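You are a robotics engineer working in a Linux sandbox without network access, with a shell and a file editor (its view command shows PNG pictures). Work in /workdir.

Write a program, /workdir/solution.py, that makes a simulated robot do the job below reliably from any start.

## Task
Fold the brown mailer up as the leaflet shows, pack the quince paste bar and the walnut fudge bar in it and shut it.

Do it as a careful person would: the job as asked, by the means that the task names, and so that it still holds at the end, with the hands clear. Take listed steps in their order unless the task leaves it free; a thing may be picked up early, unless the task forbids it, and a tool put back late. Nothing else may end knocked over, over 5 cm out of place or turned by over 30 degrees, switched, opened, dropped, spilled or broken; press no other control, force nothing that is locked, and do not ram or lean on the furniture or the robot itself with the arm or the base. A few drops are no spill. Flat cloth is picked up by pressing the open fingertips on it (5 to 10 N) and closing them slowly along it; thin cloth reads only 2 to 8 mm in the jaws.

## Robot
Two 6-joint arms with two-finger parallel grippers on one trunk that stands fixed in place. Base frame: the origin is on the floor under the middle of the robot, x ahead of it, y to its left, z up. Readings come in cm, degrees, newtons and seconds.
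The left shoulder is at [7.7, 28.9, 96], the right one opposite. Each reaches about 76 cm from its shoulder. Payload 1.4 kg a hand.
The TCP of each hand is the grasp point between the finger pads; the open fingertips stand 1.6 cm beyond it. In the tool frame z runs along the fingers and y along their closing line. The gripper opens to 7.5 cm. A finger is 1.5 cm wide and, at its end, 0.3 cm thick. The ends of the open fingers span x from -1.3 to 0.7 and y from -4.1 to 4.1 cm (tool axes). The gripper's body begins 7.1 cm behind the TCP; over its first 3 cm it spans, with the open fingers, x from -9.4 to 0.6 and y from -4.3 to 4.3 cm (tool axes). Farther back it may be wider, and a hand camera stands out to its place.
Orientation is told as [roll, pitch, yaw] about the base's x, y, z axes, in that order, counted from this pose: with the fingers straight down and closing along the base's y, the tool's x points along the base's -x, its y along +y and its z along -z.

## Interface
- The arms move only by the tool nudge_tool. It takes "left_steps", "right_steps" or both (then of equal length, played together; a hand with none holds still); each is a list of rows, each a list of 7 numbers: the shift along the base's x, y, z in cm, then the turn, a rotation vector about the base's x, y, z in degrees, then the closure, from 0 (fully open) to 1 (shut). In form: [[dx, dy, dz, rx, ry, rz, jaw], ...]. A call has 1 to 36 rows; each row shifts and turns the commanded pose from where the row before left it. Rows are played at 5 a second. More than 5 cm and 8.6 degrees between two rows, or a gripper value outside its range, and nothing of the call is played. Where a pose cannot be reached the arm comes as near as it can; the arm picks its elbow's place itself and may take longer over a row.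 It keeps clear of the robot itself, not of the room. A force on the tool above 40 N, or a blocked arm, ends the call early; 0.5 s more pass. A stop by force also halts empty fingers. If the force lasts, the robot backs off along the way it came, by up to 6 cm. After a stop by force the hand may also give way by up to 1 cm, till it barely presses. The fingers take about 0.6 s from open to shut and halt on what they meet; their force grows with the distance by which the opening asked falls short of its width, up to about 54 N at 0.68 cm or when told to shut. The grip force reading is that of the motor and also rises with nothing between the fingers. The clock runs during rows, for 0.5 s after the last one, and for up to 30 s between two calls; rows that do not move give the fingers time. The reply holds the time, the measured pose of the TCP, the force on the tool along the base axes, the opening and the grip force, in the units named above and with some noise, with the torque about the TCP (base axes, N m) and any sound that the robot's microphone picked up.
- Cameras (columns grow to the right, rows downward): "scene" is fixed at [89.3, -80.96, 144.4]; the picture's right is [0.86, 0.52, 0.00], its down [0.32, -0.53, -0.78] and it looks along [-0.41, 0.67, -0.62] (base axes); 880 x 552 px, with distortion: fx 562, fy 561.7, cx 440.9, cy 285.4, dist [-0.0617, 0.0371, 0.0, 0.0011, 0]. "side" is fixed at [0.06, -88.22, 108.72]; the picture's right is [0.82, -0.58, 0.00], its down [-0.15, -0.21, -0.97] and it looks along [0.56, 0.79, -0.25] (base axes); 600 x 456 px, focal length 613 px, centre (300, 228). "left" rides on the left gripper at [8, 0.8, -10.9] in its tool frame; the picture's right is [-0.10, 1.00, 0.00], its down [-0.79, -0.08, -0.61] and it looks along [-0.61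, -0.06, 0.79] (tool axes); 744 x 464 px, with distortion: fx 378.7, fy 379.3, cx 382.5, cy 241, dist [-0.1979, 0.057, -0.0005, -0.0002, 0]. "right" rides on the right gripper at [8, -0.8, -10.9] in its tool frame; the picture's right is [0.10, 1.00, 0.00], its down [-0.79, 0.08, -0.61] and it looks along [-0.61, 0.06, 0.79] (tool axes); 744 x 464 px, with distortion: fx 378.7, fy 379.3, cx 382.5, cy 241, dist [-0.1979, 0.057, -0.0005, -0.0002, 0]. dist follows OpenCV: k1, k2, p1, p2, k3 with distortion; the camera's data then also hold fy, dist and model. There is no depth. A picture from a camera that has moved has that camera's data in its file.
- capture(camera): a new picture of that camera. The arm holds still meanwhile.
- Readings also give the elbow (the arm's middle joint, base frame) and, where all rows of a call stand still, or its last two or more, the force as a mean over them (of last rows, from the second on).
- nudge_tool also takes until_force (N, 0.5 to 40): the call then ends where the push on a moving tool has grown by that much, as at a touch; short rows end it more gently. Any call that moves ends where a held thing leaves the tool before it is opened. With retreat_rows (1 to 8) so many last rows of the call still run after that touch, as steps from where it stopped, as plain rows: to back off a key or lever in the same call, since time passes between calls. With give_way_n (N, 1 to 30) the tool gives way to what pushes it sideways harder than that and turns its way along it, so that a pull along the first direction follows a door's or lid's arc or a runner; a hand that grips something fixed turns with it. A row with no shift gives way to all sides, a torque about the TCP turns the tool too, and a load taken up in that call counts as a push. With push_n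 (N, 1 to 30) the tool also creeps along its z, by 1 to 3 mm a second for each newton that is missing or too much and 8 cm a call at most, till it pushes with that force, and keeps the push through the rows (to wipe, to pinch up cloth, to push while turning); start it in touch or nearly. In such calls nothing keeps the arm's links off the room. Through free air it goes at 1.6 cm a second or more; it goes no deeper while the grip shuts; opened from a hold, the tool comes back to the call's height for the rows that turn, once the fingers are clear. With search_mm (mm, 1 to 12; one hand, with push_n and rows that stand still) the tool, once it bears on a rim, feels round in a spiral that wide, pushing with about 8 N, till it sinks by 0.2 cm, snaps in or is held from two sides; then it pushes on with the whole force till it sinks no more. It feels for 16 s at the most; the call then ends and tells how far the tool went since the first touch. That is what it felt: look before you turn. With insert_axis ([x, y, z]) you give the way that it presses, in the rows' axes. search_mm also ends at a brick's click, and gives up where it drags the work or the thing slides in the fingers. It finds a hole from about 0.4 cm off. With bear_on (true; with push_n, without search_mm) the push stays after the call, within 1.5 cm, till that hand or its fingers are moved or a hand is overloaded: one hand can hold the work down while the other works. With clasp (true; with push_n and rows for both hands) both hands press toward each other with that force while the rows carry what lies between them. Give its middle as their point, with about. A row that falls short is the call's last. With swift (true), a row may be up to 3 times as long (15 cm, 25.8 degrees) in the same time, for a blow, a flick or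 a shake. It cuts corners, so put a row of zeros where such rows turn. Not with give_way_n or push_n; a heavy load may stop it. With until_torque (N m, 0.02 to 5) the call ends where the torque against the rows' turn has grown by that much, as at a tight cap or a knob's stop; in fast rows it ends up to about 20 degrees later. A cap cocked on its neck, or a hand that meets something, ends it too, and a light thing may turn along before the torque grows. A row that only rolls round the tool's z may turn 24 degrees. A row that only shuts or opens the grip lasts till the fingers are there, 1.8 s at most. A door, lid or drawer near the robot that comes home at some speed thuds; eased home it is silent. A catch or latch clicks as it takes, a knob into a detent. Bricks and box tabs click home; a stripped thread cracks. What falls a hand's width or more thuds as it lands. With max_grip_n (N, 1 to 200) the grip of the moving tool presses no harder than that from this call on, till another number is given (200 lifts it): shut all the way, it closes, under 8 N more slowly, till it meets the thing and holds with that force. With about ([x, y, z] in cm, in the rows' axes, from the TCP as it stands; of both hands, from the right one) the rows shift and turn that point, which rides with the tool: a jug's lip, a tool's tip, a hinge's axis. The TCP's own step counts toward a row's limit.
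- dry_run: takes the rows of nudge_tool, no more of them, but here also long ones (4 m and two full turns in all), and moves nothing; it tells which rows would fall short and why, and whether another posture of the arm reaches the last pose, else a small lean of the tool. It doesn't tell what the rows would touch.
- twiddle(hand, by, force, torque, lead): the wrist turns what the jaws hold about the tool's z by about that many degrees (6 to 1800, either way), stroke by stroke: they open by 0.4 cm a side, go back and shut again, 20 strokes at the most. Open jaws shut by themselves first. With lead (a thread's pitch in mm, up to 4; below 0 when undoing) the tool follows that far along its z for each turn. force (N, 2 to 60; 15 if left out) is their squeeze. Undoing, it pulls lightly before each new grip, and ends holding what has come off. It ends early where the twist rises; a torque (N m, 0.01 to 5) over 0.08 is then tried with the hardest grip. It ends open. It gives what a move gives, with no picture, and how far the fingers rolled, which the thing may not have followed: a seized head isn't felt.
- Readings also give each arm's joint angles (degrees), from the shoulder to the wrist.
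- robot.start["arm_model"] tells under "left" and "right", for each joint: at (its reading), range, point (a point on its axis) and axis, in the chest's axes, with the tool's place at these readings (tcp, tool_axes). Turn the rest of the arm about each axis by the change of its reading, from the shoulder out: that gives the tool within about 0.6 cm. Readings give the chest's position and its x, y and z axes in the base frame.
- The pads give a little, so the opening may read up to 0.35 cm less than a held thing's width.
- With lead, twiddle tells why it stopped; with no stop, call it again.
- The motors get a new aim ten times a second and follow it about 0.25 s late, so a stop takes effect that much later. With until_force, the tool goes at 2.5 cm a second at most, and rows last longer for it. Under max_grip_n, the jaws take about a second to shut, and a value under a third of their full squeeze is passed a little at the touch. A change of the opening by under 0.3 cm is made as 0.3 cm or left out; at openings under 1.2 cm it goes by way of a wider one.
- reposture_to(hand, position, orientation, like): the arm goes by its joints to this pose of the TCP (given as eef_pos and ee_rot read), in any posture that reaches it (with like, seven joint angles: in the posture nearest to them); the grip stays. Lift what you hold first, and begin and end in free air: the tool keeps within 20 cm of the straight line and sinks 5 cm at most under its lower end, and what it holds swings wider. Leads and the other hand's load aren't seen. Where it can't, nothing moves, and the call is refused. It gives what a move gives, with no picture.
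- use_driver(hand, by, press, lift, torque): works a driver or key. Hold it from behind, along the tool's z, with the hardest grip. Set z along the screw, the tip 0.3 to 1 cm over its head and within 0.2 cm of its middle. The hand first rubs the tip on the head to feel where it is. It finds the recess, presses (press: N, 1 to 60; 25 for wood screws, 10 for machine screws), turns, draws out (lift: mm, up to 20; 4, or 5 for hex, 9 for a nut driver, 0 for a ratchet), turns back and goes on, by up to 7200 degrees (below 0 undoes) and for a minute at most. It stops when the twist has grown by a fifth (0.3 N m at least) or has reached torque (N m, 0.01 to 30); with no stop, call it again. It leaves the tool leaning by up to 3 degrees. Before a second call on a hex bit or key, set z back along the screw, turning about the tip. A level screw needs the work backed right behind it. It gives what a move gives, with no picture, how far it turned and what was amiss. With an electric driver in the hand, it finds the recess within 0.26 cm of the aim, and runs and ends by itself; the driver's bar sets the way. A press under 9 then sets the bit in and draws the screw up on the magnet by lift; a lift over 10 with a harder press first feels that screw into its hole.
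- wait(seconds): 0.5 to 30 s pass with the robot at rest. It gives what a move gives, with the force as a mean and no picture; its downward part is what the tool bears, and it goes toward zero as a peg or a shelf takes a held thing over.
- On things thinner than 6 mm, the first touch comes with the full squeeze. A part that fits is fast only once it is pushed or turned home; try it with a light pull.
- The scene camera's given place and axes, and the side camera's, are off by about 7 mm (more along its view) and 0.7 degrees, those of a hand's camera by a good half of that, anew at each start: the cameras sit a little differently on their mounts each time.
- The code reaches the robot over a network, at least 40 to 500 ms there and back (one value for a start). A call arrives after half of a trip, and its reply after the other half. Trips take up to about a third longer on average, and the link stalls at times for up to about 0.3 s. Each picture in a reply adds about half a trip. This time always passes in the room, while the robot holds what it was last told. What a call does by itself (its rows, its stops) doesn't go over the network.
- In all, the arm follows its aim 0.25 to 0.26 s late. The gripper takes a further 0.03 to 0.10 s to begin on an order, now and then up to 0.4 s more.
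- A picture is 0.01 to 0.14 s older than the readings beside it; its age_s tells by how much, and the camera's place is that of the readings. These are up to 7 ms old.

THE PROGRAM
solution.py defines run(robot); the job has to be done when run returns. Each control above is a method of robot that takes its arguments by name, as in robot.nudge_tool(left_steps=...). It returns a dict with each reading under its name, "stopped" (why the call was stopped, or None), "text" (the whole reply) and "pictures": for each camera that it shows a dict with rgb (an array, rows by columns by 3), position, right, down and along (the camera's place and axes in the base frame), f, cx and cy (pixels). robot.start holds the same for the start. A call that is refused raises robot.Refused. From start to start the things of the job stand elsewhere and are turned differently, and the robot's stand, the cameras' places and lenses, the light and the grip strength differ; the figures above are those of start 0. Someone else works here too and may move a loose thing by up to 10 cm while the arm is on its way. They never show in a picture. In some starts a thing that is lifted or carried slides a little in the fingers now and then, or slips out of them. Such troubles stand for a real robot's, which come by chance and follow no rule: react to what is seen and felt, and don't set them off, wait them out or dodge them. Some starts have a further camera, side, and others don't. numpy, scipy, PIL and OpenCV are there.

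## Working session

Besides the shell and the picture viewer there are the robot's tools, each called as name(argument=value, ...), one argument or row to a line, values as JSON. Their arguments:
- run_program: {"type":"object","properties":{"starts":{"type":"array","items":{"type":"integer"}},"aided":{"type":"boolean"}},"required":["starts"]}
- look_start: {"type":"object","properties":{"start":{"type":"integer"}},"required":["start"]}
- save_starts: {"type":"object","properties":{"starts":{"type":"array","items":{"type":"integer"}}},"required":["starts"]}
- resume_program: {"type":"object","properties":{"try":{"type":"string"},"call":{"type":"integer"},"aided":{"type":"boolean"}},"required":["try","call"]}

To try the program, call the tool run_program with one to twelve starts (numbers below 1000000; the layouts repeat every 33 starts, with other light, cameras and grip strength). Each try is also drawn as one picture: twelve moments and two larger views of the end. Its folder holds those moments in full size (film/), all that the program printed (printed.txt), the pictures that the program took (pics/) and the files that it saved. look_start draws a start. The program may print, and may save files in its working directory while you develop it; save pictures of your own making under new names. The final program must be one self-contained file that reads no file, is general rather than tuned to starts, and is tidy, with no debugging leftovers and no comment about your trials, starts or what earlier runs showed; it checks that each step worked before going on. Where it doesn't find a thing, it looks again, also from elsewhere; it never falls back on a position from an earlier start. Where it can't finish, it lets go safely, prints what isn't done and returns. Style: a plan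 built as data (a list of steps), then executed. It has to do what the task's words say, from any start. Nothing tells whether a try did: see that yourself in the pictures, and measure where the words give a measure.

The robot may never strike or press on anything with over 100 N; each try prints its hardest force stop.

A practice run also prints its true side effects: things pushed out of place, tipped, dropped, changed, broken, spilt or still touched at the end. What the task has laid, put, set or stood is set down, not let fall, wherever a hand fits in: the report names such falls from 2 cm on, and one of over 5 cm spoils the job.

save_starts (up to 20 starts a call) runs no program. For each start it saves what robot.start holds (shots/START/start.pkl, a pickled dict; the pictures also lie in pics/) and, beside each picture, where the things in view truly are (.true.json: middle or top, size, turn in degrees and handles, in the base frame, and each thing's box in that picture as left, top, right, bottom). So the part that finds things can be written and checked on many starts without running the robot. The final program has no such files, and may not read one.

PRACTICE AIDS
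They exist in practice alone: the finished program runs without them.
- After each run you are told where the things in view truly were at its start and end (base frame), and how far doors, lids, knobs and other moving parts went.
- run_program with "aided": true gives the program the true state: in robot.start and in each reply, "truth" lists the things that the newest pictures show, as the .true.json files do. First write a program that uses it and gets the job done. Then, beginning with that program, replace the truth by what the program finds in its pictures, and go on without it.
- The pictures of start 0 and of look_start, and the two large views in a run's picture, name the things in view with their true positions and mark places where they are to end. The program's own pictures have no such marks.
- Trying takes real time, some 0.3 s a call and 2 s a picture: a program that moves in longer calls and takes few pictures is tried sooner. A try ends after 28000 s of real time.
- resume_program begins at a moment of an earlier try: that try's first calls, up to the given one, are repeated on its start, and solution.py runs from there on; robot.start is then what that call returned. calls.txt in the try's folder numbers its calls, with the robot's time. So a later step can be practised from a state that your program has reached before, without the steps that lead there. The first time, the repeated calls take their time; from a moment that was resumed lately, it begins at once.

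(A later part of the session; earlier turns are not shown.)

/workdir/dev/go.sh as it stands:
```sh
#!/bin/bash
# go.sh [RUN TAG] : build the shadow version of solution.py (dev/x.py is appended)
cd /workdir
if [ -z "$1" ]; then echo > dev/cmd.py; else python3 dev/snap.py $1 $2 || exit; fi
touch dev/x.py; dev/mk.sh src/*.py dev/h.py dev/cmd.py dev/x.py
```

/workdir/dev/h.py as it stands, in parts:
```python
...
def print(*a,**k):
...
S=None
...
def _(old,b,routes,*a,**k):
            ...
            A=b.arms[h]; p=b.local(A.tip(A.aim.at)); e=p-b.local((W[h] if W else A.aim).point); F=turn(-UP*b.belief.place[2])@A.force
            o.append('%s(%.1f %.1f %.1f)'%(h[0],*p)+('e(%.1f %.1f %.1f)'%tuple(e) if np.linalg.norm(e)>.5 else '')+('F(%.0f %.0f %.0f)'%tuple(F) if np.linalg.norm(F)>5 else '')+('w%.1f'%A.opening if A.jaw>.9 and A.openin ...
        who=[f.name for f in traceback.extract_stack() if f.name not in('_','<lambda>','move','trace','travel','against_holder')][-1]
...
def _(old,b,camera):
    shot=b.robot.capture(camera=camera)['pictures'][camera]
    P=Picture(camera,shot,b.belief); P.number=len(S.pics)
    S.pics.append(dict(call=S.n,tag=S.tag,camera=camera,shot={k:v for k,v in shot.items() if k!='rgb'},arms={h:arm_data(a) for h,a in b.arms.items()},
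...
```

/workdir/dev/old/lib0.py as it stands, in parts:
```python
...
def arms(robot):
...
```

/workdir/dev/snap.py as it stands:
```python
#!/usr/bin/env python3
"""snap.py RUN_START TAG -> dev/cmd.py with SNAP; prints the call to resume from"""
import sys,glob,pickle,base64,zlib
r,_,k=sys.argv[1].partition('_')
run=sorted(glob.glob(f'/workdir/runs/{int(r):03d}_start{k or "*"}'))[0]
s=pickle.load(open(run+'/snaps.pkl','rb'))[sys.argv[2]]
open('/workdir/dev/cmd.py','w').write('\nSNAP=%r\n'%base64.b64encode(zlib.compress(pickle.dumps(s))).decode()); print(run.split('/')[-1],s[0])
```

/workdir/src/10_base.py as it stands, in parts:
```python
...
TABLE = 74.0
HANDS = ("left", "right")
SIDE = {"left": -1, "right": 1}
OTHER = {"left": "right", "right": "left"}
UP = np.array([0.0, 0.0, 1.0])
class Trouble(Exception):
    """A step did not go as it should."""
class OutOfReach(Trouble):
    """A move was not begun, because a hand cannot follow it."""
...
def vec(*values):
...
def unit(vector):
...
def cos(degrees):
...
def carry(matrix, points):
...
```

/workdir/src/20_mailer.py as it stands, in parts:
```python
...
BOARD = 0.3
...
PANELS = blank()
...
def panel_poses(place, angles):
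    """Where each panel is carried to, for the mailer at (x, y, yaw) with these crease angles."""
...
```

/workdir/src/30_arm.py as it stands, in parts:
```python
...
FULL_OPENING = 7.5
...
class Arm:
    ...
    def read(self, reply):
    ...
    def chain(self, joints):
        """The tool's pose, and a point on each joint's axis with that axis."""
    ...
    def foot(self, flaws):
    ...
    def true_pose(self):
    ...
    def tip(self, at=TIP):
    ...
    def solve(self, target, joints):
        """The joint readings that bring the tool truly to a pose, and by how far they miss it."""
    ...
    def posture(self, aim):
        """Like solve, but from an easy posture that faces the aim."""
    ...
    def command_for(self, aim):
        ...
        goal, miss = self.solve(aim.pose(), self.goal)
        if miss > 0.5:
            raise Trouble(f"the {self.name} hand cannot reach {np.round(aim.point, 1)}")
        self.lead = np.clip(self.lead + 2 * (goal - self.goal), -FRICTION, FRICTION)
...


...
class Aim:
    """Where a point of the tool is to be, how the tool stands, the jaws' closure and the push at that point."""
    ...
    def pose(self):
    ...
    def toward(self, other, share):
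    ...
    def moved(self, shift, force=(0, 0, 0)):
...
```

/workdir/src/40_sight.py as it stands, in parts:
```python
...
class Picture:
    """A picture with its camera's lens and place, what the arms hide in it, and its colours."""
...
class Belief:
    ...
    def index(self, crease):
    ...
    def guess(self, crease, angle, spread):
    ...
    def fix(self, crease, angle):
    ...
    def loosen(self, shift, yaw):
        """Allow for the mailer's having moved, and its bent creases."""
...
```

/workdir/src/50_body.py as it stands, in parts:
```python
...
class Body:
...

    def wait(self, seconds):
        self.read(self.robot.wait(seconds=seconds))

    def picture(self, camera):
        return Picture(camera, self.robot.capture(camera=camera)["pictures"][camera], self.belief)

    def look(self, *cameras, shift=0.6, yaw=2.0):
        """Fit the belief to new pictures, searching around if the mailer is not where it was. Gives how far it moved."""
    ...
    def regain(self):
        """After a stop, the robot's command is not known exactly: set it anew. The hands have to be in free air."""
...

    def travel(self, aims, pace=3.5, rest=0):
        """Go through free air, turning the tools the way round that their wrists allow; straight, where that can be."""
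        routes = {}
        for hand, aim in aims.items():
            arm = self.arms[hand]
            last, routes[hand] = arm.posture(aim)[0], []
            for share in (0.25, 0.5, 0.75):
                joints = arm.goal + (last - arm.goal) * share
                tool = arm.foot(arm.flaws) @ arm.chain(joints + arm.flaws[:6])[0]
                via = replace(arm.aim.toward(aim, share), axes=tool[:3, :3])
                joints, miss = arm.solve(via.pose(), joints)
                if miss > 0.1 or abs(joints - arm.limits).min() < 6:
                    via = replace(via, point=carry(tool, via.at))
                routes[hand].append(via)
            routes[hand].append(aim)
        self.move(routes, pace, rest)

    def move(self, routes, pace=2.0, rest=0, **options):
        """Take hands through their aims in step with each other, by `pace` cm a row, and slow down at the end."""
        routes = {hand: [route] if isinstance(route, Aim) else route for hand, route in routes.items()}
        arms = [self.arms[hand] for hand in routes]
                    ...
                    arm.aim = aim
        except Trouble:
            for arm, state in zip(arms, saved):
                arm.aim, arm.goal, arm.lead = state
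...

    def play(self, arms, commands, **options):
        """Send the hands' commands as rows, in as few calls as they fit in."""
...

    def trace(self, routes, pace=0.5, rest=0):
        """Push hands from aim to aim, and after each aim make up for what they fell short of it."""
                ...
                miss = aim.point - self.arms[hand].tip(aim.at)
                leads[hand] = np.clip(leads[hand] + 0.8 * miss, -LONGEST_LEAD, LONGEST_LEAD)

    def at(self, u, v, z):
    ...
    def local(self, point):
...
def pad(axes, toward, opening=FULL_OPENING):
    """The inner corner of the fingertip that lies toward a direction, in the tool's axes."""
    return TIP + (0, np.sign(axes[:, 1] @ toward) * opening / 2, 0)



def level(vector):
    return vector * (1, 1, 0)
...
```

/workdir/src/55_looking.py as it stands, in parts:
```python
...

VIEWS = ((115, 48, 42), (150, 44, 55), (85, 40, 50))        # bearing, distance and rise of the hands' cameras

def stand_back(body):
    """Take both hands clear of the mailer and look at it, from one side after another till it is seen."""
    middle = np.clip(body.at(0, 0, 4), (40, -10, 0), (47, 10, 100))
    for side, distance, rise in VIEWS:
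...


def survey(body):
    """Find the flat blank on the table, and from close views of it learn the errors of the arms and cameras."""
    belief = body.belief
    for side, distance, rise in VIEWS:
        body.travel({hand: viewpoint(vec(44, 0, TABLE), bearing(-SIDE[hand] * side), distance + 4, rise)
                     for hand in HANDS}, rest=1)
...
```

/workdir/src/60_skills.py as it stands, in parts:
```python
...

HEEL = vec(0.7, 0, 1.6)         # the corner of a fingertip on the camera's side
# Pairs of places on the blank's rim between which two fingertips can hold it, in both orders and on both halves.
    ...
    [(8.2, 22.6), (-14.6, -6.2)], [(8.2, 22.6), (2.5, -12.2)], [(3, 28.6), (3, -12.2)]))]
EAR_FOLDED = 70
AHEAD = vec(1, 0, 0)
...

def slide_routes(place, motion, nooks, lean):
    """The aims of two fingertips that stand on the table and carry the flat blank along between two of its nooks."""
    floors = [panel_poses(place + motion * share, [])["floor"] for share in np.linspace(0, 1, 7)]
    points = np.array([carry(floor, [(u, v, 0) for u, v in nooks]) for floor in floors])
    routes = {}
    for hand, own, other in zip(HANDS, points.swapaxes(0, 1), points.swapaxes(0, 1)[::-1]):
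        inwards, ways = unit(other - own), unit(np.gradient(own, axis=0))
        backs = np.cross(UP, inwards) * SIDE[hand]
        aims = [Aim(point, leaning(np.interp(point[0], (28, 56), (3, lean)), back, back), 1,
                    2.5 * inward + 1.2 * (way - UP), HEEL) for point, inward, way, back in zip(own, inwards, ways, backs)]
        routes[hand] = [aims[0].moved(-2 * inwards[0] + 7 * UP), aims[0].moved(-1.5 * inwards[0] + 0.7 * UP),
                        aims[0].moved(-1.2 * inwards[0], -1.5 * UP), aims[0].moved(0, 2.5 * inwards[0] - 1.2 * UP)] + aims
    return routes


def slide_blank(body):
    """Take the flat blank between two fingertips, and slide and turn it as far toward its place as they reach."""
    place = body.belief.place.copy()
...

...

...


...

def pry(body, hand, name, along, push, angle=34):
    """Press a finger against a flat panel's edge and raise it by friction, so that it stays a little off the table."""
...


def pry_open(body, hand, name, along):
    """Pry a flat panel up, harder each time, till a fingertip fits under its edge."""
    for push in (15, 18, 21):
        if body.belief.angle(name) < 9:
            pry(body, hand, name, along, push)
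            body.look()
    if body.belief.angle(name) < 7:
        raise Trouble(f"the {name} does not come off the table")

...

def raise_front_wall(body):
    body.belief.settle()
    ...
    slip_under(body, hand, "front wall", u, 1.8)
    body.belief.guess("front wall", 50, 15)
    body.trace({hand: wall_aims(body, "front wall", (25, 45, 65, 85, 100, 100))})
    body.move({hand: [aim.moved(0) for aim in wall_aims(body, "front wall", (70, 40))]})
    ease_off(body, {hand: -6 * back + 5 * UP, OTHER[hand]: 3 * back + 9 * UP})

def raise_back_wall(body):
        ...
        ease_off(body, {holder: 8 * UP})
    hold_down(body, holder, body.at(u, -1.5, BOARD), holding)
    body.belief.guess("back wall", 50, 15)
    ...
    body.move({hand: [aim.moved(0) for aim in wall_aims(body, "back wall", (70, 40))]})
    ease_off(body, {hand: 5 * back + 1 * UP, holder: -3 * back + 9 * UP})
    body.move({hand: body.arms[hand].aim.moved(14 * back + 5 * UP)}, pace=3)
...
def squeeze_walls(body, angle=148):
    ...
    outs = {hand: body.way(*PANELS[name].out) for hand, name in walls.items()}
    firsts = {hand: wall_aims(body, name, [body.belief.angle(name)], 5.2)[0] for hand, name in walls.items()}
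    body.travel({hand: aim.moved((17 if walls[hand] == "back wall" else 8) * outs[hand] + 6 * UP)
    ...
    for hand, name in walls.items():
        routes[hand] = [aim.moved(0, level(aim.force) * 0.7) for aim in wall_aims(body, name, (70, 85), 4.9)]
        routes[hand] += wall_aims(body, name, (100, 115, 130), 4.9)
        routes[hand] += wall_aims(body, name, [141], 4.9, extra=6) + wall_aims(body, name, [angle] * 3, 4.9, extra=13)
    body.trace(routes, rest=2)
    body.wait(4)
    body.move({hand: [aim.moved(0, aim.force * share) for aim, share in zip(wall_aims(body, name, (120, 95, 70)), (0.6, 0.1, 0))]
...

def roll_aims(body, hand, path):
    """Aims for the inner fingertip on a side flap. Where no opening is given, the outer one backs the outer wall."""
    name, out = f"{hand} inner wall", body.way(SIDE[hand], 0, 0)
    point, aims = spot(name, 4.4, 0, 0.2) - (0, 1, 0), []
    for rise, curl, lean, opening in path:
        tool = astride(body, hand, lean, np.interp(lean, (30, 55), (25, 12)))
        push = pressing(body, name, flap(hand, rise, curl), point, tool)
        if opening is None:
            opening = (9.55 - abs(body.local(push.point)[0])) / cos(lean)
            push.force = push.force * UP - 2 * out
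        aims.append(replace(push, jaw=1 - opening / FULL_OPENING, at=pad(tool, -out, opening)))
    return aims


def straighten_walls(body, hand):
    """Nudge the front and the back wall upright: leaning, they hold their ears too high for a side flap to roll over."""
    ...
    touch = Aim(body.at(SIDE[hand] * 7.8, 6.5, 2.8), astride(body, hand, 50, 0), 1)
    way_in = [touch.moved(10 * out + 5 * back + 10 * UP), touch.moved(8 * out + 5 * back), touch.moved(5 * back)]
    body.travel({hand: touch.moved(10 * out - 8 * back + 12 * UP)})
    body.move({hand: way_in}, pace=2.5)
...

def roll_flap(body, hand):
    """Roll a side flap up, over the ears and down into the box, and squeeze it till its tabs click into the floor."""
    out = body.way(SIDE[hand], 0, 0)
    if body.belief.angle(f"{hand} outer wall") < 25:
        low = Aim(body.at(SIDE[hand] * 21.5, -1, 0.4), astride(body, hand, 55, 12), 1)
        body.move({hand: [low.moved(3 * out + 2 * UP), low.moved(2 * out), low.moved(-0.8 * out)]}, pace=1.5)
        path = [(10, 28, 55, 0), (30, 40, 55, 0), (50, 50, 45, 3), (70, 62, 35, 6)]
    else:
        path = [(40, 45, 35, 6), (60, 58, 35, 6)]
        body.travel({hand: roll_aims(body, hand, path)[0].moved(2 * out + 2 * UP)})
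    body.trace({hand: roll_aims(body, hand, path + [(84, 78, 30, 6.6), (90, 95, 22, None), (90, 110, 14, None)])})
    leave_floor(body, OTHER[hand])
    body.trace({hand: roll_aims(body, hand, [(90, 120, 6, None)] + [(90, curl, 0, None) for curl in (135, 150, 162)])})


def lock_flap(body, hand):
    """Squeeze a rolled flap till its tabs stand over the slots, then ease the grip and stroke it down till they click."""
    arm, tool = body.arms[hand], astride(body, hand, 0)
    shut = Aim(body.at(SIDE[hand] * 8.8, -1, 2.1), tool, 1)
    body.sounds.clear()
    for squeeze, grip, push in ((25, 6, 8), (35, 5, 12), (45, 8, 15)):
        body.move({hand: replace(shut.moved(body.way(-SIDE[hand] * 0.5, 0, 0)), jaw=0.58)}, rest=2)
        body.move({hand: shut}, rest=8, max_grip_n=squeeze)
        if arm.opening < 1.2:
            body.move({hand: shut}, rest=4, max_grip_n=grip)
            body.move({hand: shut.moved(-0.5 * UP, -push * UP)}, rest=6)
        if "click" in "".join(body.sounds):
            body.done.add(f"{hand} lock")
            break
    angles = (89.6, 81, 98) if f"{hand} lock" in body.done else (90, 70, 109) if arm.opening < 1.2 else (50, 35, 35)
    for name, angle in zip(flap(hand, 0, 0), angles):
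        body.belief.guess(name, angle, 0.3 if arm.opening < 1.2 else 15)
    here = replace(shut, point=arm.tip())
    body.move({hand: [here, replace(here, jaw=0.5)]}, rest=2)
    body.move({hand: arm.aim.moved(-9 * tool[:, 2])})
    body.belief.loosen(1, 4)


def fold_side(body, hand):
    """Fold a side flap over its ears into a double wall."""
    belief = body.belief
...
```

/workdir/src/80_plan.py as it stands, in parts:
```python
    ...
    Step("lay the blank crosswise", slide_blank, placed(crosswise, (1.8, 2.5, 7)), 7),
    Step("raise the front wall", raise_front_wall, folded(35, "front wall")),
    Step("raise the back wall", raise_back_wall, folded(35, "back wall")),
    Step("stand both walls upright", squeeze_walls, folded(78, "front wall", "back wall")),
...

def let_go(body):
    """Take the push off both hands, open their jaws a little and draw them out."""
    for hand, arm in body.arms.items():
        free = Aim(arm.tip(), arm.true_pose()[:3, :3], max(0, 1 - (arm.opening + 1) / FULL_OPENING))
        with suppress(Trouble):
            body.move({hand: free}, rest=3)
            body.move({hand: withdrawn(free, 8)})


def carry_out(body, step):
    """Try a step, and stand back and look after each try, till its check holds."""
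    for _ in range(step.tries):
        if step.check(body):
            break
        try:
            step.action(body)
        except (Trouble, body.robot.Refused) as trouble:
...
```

View /workdir/view/s.jpg

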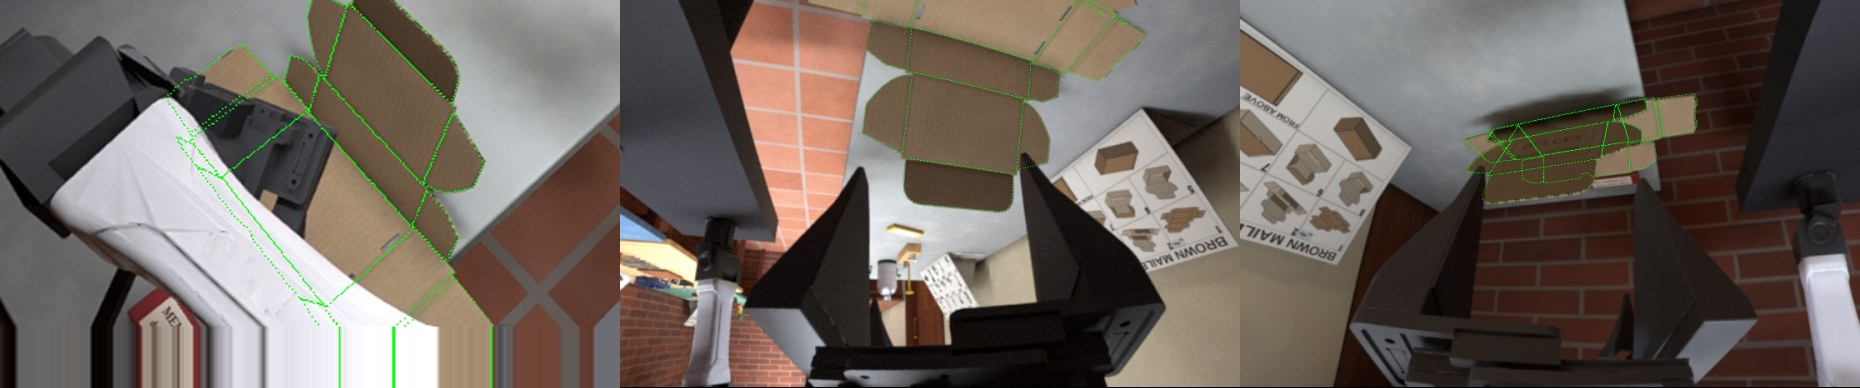

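```bash
cd /workdir; python3 - <<'E'
def sub(s,a,b,new):
    i=s.index(a); j=s.index(b,i) if b else len(s); return s[:i]+new+s[j:]
def rep(s,a,b):
    assert a in s,a; return s.replace(a,b)
s=open('src/30_arm.py').read()
s=rep(s,'''        if miss > 0.5:
            raise Trouble(f"the {self.name} hand''','''        if miss > 1:
            raise OutOfReach(f"the {self.name} hand''')
open('src/30_arm.py','w').write(s)

s=open('src/50_body.py').read()
s=rep(s,'''        return Picture(camera, self.robot.capture(camera=camera)["pictures"][camera], self.belief)
''','''        reply = self.robot.capture(camera=camera)
        self.sounds.append(reply.get("heard", ""))
        return Picture(camera, reply["pictures"][camera], self.belief)
''')
s=sub(s,'    def travel(self','    def move(self','''    def travel(self, aims, pace=3.5, rest=0):
        """Go through free air, turning the tools the way round that their wrists allow; straight, where that can be."""
        def route(arm, aim, straight):
            last, vias = arm.posture(aim)[0], []
            for share in np.linspace(0, 1, 5 if straight else 9)[1:-1]:
                joints = arm.goal + (last - arm.goal) * share
                tool = arm.foot(arm.flaws) @ arm.chain(joints + arm.flaws[:6])[0]
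                via = replace(arm.aim.toward(aim, share), axes=tool[:3, :3])
                joints, miss = arm.solve(via.pose(), joints)
                if not straight or miss > 0.1 or abs(joints - arm.limits).min() < 6:
                    via = replace(via, point=carry(tool, via.at))
                vias.append(via)
            return vias + [aim]

        try:
            self.move({hand: route(self.arms[hand], aim, True) for hand, aim in aims.items()}, pace, rest)
        except OutOfReach:
            self.move({hand: route(self.arms[hand], aim, False) for hand, aim in aims.items()}, pace, rest)

''')
s=rep(s,'''        except Trouble:
            for arm, state''','''        except OutOfReach:
            for arm, state''')
s=rep(s,'''    def play(self, arms''','''    def set_jaws(self, hand, opening):
        """Ask for an opening in one step: on something thin, how far it falls short of its width sets the squeeze."""
        arm = self.arms[hand]
        arm.aim = replace(arm.aim, jaw=1 - opening / FULL_OPENING)
        self.play([arm], [[(arm.asked, arm.aim.jaw)]] * 4, max_grip_n=200)

    def play(self, arms''')
s=rep(s,'''    def trace(self, routes, pace=0.5, rest=0):''','''    def trace(self, routes, pace=0.5, rest=0, leeway=4.0):''')
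s=rep(s,'''                leads[hand] = np.clip(leads''','''                if np.linalg.norm(miss) > leeway:
                    raise Trouble(f"the {hand} hand has strayed from its way")
                leads[hand] = np.clip(leads''')
s=rep(s,'''* opening / 2, 0)



def level''','''* opening / 2, 0)


def level''')
open('src/50_body.py','w').write(s)

s=open('src/55_looking.py').read()
s=rep(s,'VIEWS = ((115, 48, 42), (150, 44, 55), (85, 40, 50))','VIEWS = ((115, 45, 42), (135, 44, 52), (85, 38, 50))')
s=sub(s,'    middle = np.clip(body.at(0, 0, 4)','\n\ndef survey','''    middle = np.clip(body.at(0, 0, 3), (40, -10, 0), (47, 10, 100))
    for side, distance, rise in VIEWS:
        with suppress(Trouble):
            ways = {hand: bearing(-SIDE[hand] * side) for hand in HANDS}
            body.travel({hand: viewpoint(middle + 4 * way, way, distance, rise) for hand, way in ways.items()}, rest=1)
            body.regain()
            return body.look()
    raise Trouble("the mailer is not to be seen")
''')
s=rep(s,'bearing(-SIDE[hand] * side), distance + 4, rise)','bearing(-SIDE[hand] * side), distance + 7, rise)')
open('src/55_looking.py','w').write(s)

s=open('src/60_skills.py').read()
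s=sub(s,'HEEL = vec','EAR_FOLDED','''FIN = vec(-1.8, 0, 0.45)        # a point on the sloping edge of the fingers, on the side away from the camera
# Pairs of places on the blank's rim between which two fingertips can hold it, in both orders and on both halves:
# for each place u, v and the bearing from which it is open.
NOOKS = [[(s * u, v, 90 - s * (90 - way)) for u, v, way in pair[::order]] for s, order, pair in product((1, -1), (1, -1), (
    [(14.7, 6.3, 45), (-14.7, -6.3, 225)], [(10.2, 12.2, 20), (-10.2, 12.2, 160)], [(10.2, 12.2, 20), (-14.7, -6.3, 225)],
    [(8.6, 22.6, 35), (-14.7, -6.3, 225)], [(8.6, 22.6, 35), (3, -12, -90)], [(3, 28.4, 90), (3, -12, -90)]))]
''')
s=sub(s,'def slide_routes','def slide_blank','''def slide_routes(place, motion, nooks, lean):
    """The aims of two fingertips that stand on the table and carry the flat blank along between two of its nooks."""
    floors = [panel_poses(place + motion * share, [])["floor"] for share in np.linspace(0, 1, 7)]
    points = np.array([carry(floor, [(u, v, 0) for u, v, _ in nooks]) for floor in floors])
    routes = {}
    for hand, nook, own, other in zip(HANDS, nooks, points.swapaxes(0, 1), points.swapaxes(0, 1)[::-1]):
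        inwards, ways, out = unit(other - own), unit(np.gradient(own, axis=0)), bearing(place[2] + nook[2])
        backs = np.cross(UP, inwards) * SIDE[hand]
        tools = [leaning(np.interp(point[0], (28, 56), (3, lean)), back, back) for point, back in zip(own, backs)]
        aims = [Aim(point + 0.7 * abs(tool[2, 0]) * UP, tool, 1, 2.5 * inward + 1.2 * (way - UP))
                for point, tool, inward, way in zip(own, tools, inwards, ways)]
        routes[hand] = [aims[0].moved(2 * out + 7 * UP), aims[0].moved(2 * out + 0.7 * UP), aims[0].moved(2 * out, -2 * UP),
                        aims[0].moved(0, -2.5 * out - 1.5 * UP)] + aims
    return routes


''')
s=sub(s,'def pry(body','def pry_open','''def pry(body, hand, name, along, push, angle):
    """Press a finger against a flat panel's edge and raise it by friction, so that it stays a little off the table."""
    panel, arm = PANELS[name], body.arms[hand]
    out, edge = body.way(*panel.out), spot(name, panel.reach, along, 0.05)

    def aim(now, push):
        place, tool = body.panel(name, {name: now}), leaning(15 - now / 2, out, np.cross(out, UP) * -np.sign(out[1]))
        force = place[:3, :3] @ (-push * panel.out + UP * (1 + 2 * springback(name, now) / panel.reach))
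        return Aim(carry(place, edge), tool, 0.55, force, pad(tool, out, 0.45 * FULL_OPENING))

    touch, lift = aim(0, 0).moved(0), 0
    body.travel({hand: touch.moved(1.5 * out + 6 * UP)})
    body.move({hand: touch.moved(1.2 * out + 0.7 * UP)}, pace=3)
    route = [touch.moved(1.2 * out, -2 * UP), touch.moved(0, -2 * UP - 5 * out), touch.moved(0, -2 * UP - push * out)]
    against_holder(body, hand, route, pace=0.5)
    for now in np.minimum(angle, np.linspace(0, 1.5 * angle, 7)):
        goal = aim(now, push)
        against_holder(body, hand, [goal.moved(lift * UP, goal.force)], pace=0.25, rest=3 * (now == angle))
        if (goal.point - arm.tip(goal.at)) @ out > 1.8:
            break
        lift = np.clip(lift + 0.7 * (goal.point - arm.tip(goal.at))[2], -1, 1.5)
    here = replace(arm.aim, point=arm.tip(touch.at))
    against_holder(body, hand, [here.moved(0.5 * out), here.moved(2 * out), here.moved(4 * out + 7 * UP)], pace=1.5)
    body.belief.guess(name, 13, 6)


''')
s=rep(s,'''    for push in (15, 18, 21):
        if body.belief.angle(name) < 9:
            pry(body, hand, name, along, push)
            body.look()
    if body.belief.angle(name) < 7:''','''    for push in (15, 17, 20):
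        if body.belief.angle(name) < 8:
            pry(body, hand, name, along, push, 36 - max(0, body.belief.angle(name)))
            body.look()
    if body.belief.angle(name) < 6:''')
s=rep(s,'''    body.belief.guess("front wall", 50, 15)
    body.trace({hand: wall_aims(body, "front wall", (25, 45, 65, 85, 100, 100))})
    body.move({hand: [aim.moved(0) for aim in wall_aims(body, "front wall", (70, 40))]})
''','''    overfold_wall(body, hand, "front wall", (25, 45, 65, 85, 105))
''')
s=rep(s,'''def raise_front_wall(body):''','''def overfold_wall(body, hand, name, angles):
    """Push a wall past upright and hold it there till its crease has given."""
    body.belief.guess(name, 68, 10)
    body.trace({hand: wall_aims(body, name, (*angles, 120, 120))})
    body.wait(3)
    body.move({hand: [aim.moved(0) for aim in wall_aims(body, name, (80, 50))]})


def raise_front_wall(body):''')
s=sub(s,'''    hold_down(body, holder, body.at(u, -1.5, BOARD), holding)''','''    ease_off(body, {hand: 5 * back''','''    hold_down(body, holder, body.at(u, 0, BOARD), holding)
    body.belief.guess("back wall", 45, 20)
    if lying:
        radius = np.interp(body.belief.angle("tuck flap"), (20, 55), (19.7, 16.8))
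        slip_under(body, hand, "tuck flap", u, 22.7 - radius)
        body.move({hand: [around(radius - angle / 90, angle) for angle in range(10, 101, 15)]}, pace=1.2, rest=8)
        body.move({hand: [around(20, 80), around(24, 55)]}, pace=2.5)
    body.move({hand: [around(25, 30), around(17, 11)]}, pace=2.5)
    body.trace({hand: [around(9, 19)]})
    overfold_wall(body, hand, "back wall", (40, 55, 70, 85, 105))
''')
s=rep(s,'''[body.belief.angle(name)], 5.2)[0]''','''[body.belief.angle(name)], 5.3)[0]''')
s=rep(s,'''        routes[hand] = [aim.moved(0, level(aim.force) * 0.7) for aim in wall_aims(body, name, (70, 85), 4.9)]
        routes[hand] += wall_aims(body, name, (100, 115, 130), 4.9)
''','''        routes[hand] = [aim.moved(0, level(aim.force) * 0.3 - UP) for aim in wall_aims(body, name, (80, 95), 4.9)]
        routes[hand] += [aim.moved(0, aim.force * 0.7) for aim in wall_aims(body, name, (108, 120), 4.9)]
        routes[hand] += wall_aims(body, name, [131], 4.9)
''')
s=rep(s,'body.trace(routes, rest=2)\n    body.wait(4)','body.trace(routes, rest=2, leeway=1.8)\n    body.wait(4)')
s=sub(s,'def roll_aims','def straighten_walls','''def roll_aims(body, hand, path):
    """Aims for the inner fingertip on a side flap. Where no opening is given, the outer one backs the outer wall."""
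    name, out, aims = f"{hand} inner wall", body.way(SIDE[hand], 0, 0), []
    for rise, curl, reach, lean, opening in path:
        tool = astride(body, hand, lean, np.interp(lean, (30, 55), (25, 12)))
        push = pressing(body, name, flap(hand, rise, curl), spot(name, reach, 0, 0.2) - (0, 1, 0), tool)
        if opening is None:
            opening = (9.55 - abs(body.local(push.point)[0])) / cos(lean)
            push.force = push.force * UP - 2 * out
        aims.append(replace(push, jaw=1 - opening / FULL_OPENING, at=pad(tool, -out, opening)))
    return aims


''')
s=rep(s,'''    way_in = [touch.moved(10 * out + 5 * back + 10 * UP), touch.moved(8 * out + 5 * back), touch.moved(5 * back)]
''','''    way_in = [touch.moved(11 * out + 4 * back + 7 * UP), touch.moved(8 * out + 4.5 * back), touch.moved(4.5 * back)]
''')
s=sub(s,'def roll_flap',None,'''def roll_flap(body, hand):
    """Roll a side flap up, over the ears and down into the box.

    The fingertip pushes close to the narrow top at first, so that both of its creases bend.
    """
    out = body.way(SIDE[hand], 0, 0)
    if body.belief.angle(f"{hand} outer wall") < 25:
        low = Aim(body.at(SIDE[hand] * 21.5, -1, 0.4), astride(body, hand, 55, 12), 1)
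        body.move({hand: [low.moved(3 * out + 2 * UP), low.moved(2 * out), low.moved(-0.8 * out)]}, pace=1.5)
        path = [(10, 28, 4.4, 55, 0), (30, 40, 4.4, 55, 0), (50, 48, 3.8, 45, 3), (70, 54, 3, 35, 6)]
    else:
        path = [(40, 45, 3.8, 35, 6), (65, 54, 3, 35, 6)]
        body.travel({hand: roll_aims(body, hand, path)[0].moved(2 * out + 2 * UP)})
    path += [(86, 62, 2.1, 30, 6.6), (90, 85, 1.9, 24, 5), (90, 105, 1.9, 16, None), (90, 120, 2.2, 8, None)]
    body.trace({hand: roll_aims(body, hand, path)})
    leave_floor(body, OTHER[hand])
    body.trace({hand: roll_aims(body, hand, [(90, curl, reach, 0, None) for curl, reach in ((135, 3), (150, 3.7), (162, 4))])})


def stroke_wall(body, hand):
    """Squeeze a rolled flap till its tabs stand over the slots, and stroke it down with sliding pads till they click."""
    arm, tool = body.arms[hand], astride(body, hand, 0)

    def grip(height, opening, push=0):
        return Aim(body.at(SIDE[hand] * 8.9, -1, height), tool, 1 - opening / FULL_OPENING, -push * UP)

    for opening in (0.8, 0.72, 0.86):
        body.move({hand: grip(2.9, arm.opening + 0.1)}, rest=1)
        body.set_jaws(hand, opening)
        body.trace({hand: [grip(height, opening, 9) for height in (2.4, 1.9, 1.4, 1.1, 1.1)]}, rest=3)
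        body.move({hand: replace(arm.aim, point=arm.tip()).moved(0)})
        body.set_jaws(hand, 1.7)
        if body.heard("click"):
            break
    body.move({hand: grip(2.5, FULL_OPENING).moved(body.way(SIDE[hand] * 0.6, 0, 0))}, rest=2)
    body.move({hand: withdrawn(arm.aim, 10)})
    for name, angle in zip(flap(hand, 0, 0), (89.6, 81, 98)):
        body.belief.guess(name, angle, 0.3 if body.heard("click") else 20)


def press_wall(body, hand):
    """Lay the fingers' sloping edges on a double wall and press its tabs home."""
    out = body.way(SIDE[hand], 0, 0)
    top = Aim(body.at(SIDE[hand] * 8.8, -0.6, 6.4), leaning(38, out, -out), 0.45, at=FIN)
    body.travel({hand: top.moved(3 * UP + out)})
    body.move({hand: [top.moved(0.5 * UP), top.moved(0, -18 * UP)]}, pace=1, rest=8)
    body.move({hand: [top, top.moved(5 * UP + 4 * out)]})


def fold_side(body, hand):
    """Fold a side flap over its ears into a double wall."""
    belief = body.belief

    def doubled():
        outer, top, inner = map(belief.angle, flap(hand, 0, 0))
        return outer > 82 and top + inner > 165

    body.sounds.clear()
    if doubled():
        above = Aim(body.at(SIDE[hand] * 8.9, -1, 11), astride(body, hand, 0), 0.58)
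        body.travel({hand: above})
    else:
        hold_floor(body, OTHER[hand])
        if f"{OTHER[hand]} lock" not in body.done:
            straighten_walls(body, hand)
        for push in (8, 10, 12):
            if sum(map(belief.angle, flap(hand, 0, 0))) < 9:
                pry_flap(body, hand, push)
                body.look()
        roll_flap(body, hand)
    stroke_wall(body, hand)
    if not body.heard("click"):
        stand_back(body)
    if doubled():
        press_wall(body, hand)
    belief.loosen(1, 4)
    if body.heard("click"):
        body.done.add(f"{hand} lock")
        for name in (*flap(hand, 0, 0), f"{hand} front ear", f"{hand} back ear"):
            belief.fix(name, 89.5)
        for name in ("front wall", "back wall"):
            belief.guess(name, 87, 2.5)
''')
open('src/60_skills.py','w').write(s)

s=open('src/50_body.py').read()
s=rep(s,'''    def wait(self, seconds):''','''    def heard(self, sound):
        return sound in "".join(self.sounds)

    def wait(self, seconds):''')
open('src/50_body.py','w').write(s)

s=open('src/80_plan.py').read()
s=sub(s,'def let_go','def carry_out','''def let_go(body):
    """Take the push off both hands, set down what they carry, open their jaws and draw them out."""
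    for hand, arm in body.arms.items():
        free = Aim(arm.tip(), arm.true_pose()[:3, :3], arm.jaw)
        with suppress(Trouble, body.robot.Refused):
            body.move({hand: free}, rest=2)
            if arm.jaw == 1 and arm.opening > 3:
                body.move({hand: free.moved((TABLE + 0.3 - free.point[2]) * UP)}, pace=0.5, until_force=6)
    for hand, arm in body.arms.items():
        free = Aim(arm.tip(), arm.true_pose()[:3, :3], 1 if arm.opening < 0.2 else 0)
        with suppress(Trouble, body.robot.Refused):
            body.move({hand: free}, rest=3)
            body.move({hand: withdrawn(free, 10)})


''')
s=rep(s,'folded(35, "front wall")','folded(60, "front wall")'); s=rep(s,'folded(35, "back wall")','folded(58, "back wall")')
open('src/80_plan.py','w').write(s)

h=open('dev/h.py').read()
h=rep(h,"""    shot=b.robot.capture(camera=camera)['pictures'][camera]
""","""    reply=b.robot.capture(camera=camera); shot=reply['pictures'][camera]; b.sounds.append(reply.get('heard',''))
""")
h=rep(h,"('w%.1f'%A.opening if A.jaw>.9 and A.opening>.15 else '')","('w%.2f g%.0f'%(A.opening,S.r[h+'_grasp_force']) if A.jaw>.85 and A.opening>.15 and S.r[h+'_grasp_force']>2 else '')")
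open('dev/h.py','w').write(h)
E
python3 - <<'E'
import numpy as np
for out in ([0,1,0],[0,-1,0]):
    out=np.array(out,float); c=np.cross(out,[0,0,1.]); print(c*-np.sign(c[0]), c*-np.sign(out[1]))
E
python3 dev/dry.py $(seq 0 32) | cut -c1-200 | grep -v "packed and shut"; python3 dev/dry.py 22; python3 dev/clr.py 22 21
```

```text
[-1. -0. -0.] [-1. -0. -0.]
[-1.  0.  0.] [-1.  0.  0.]
22 620 s 100 looks The mailer is folded, packed and shut.
clear the quince paste bar out of the way clear_bar 1562 l table 1.5 start 21 row 12/13
fold and lock the right side wall press_wall 1364 r right wing 1.4 start 21 row 8/17
fold and lock the left side wall press_wall 1364 l left wing 1.4 start 22 row 9/17
pack the quince paste bar stand_back 894 l tuck flap 1.4 start 21 row 0/10
pack the walnut fudge bar stand_back 894 r tuck flap 1.4 start 21 row 0/10
```

```bash
cd /workdir; python3 - <<'E'
s=open('src/80_plan.py').read()
s=s.replace("1 if arm.opening < 0.2 else 0)","0.8 if arm.opening < 0.5 else 0)")
open('src/80_plan.py','w').write(s)
E
echo -n > dev/x.py; dev/go.sh
```

```text
(no output)
```

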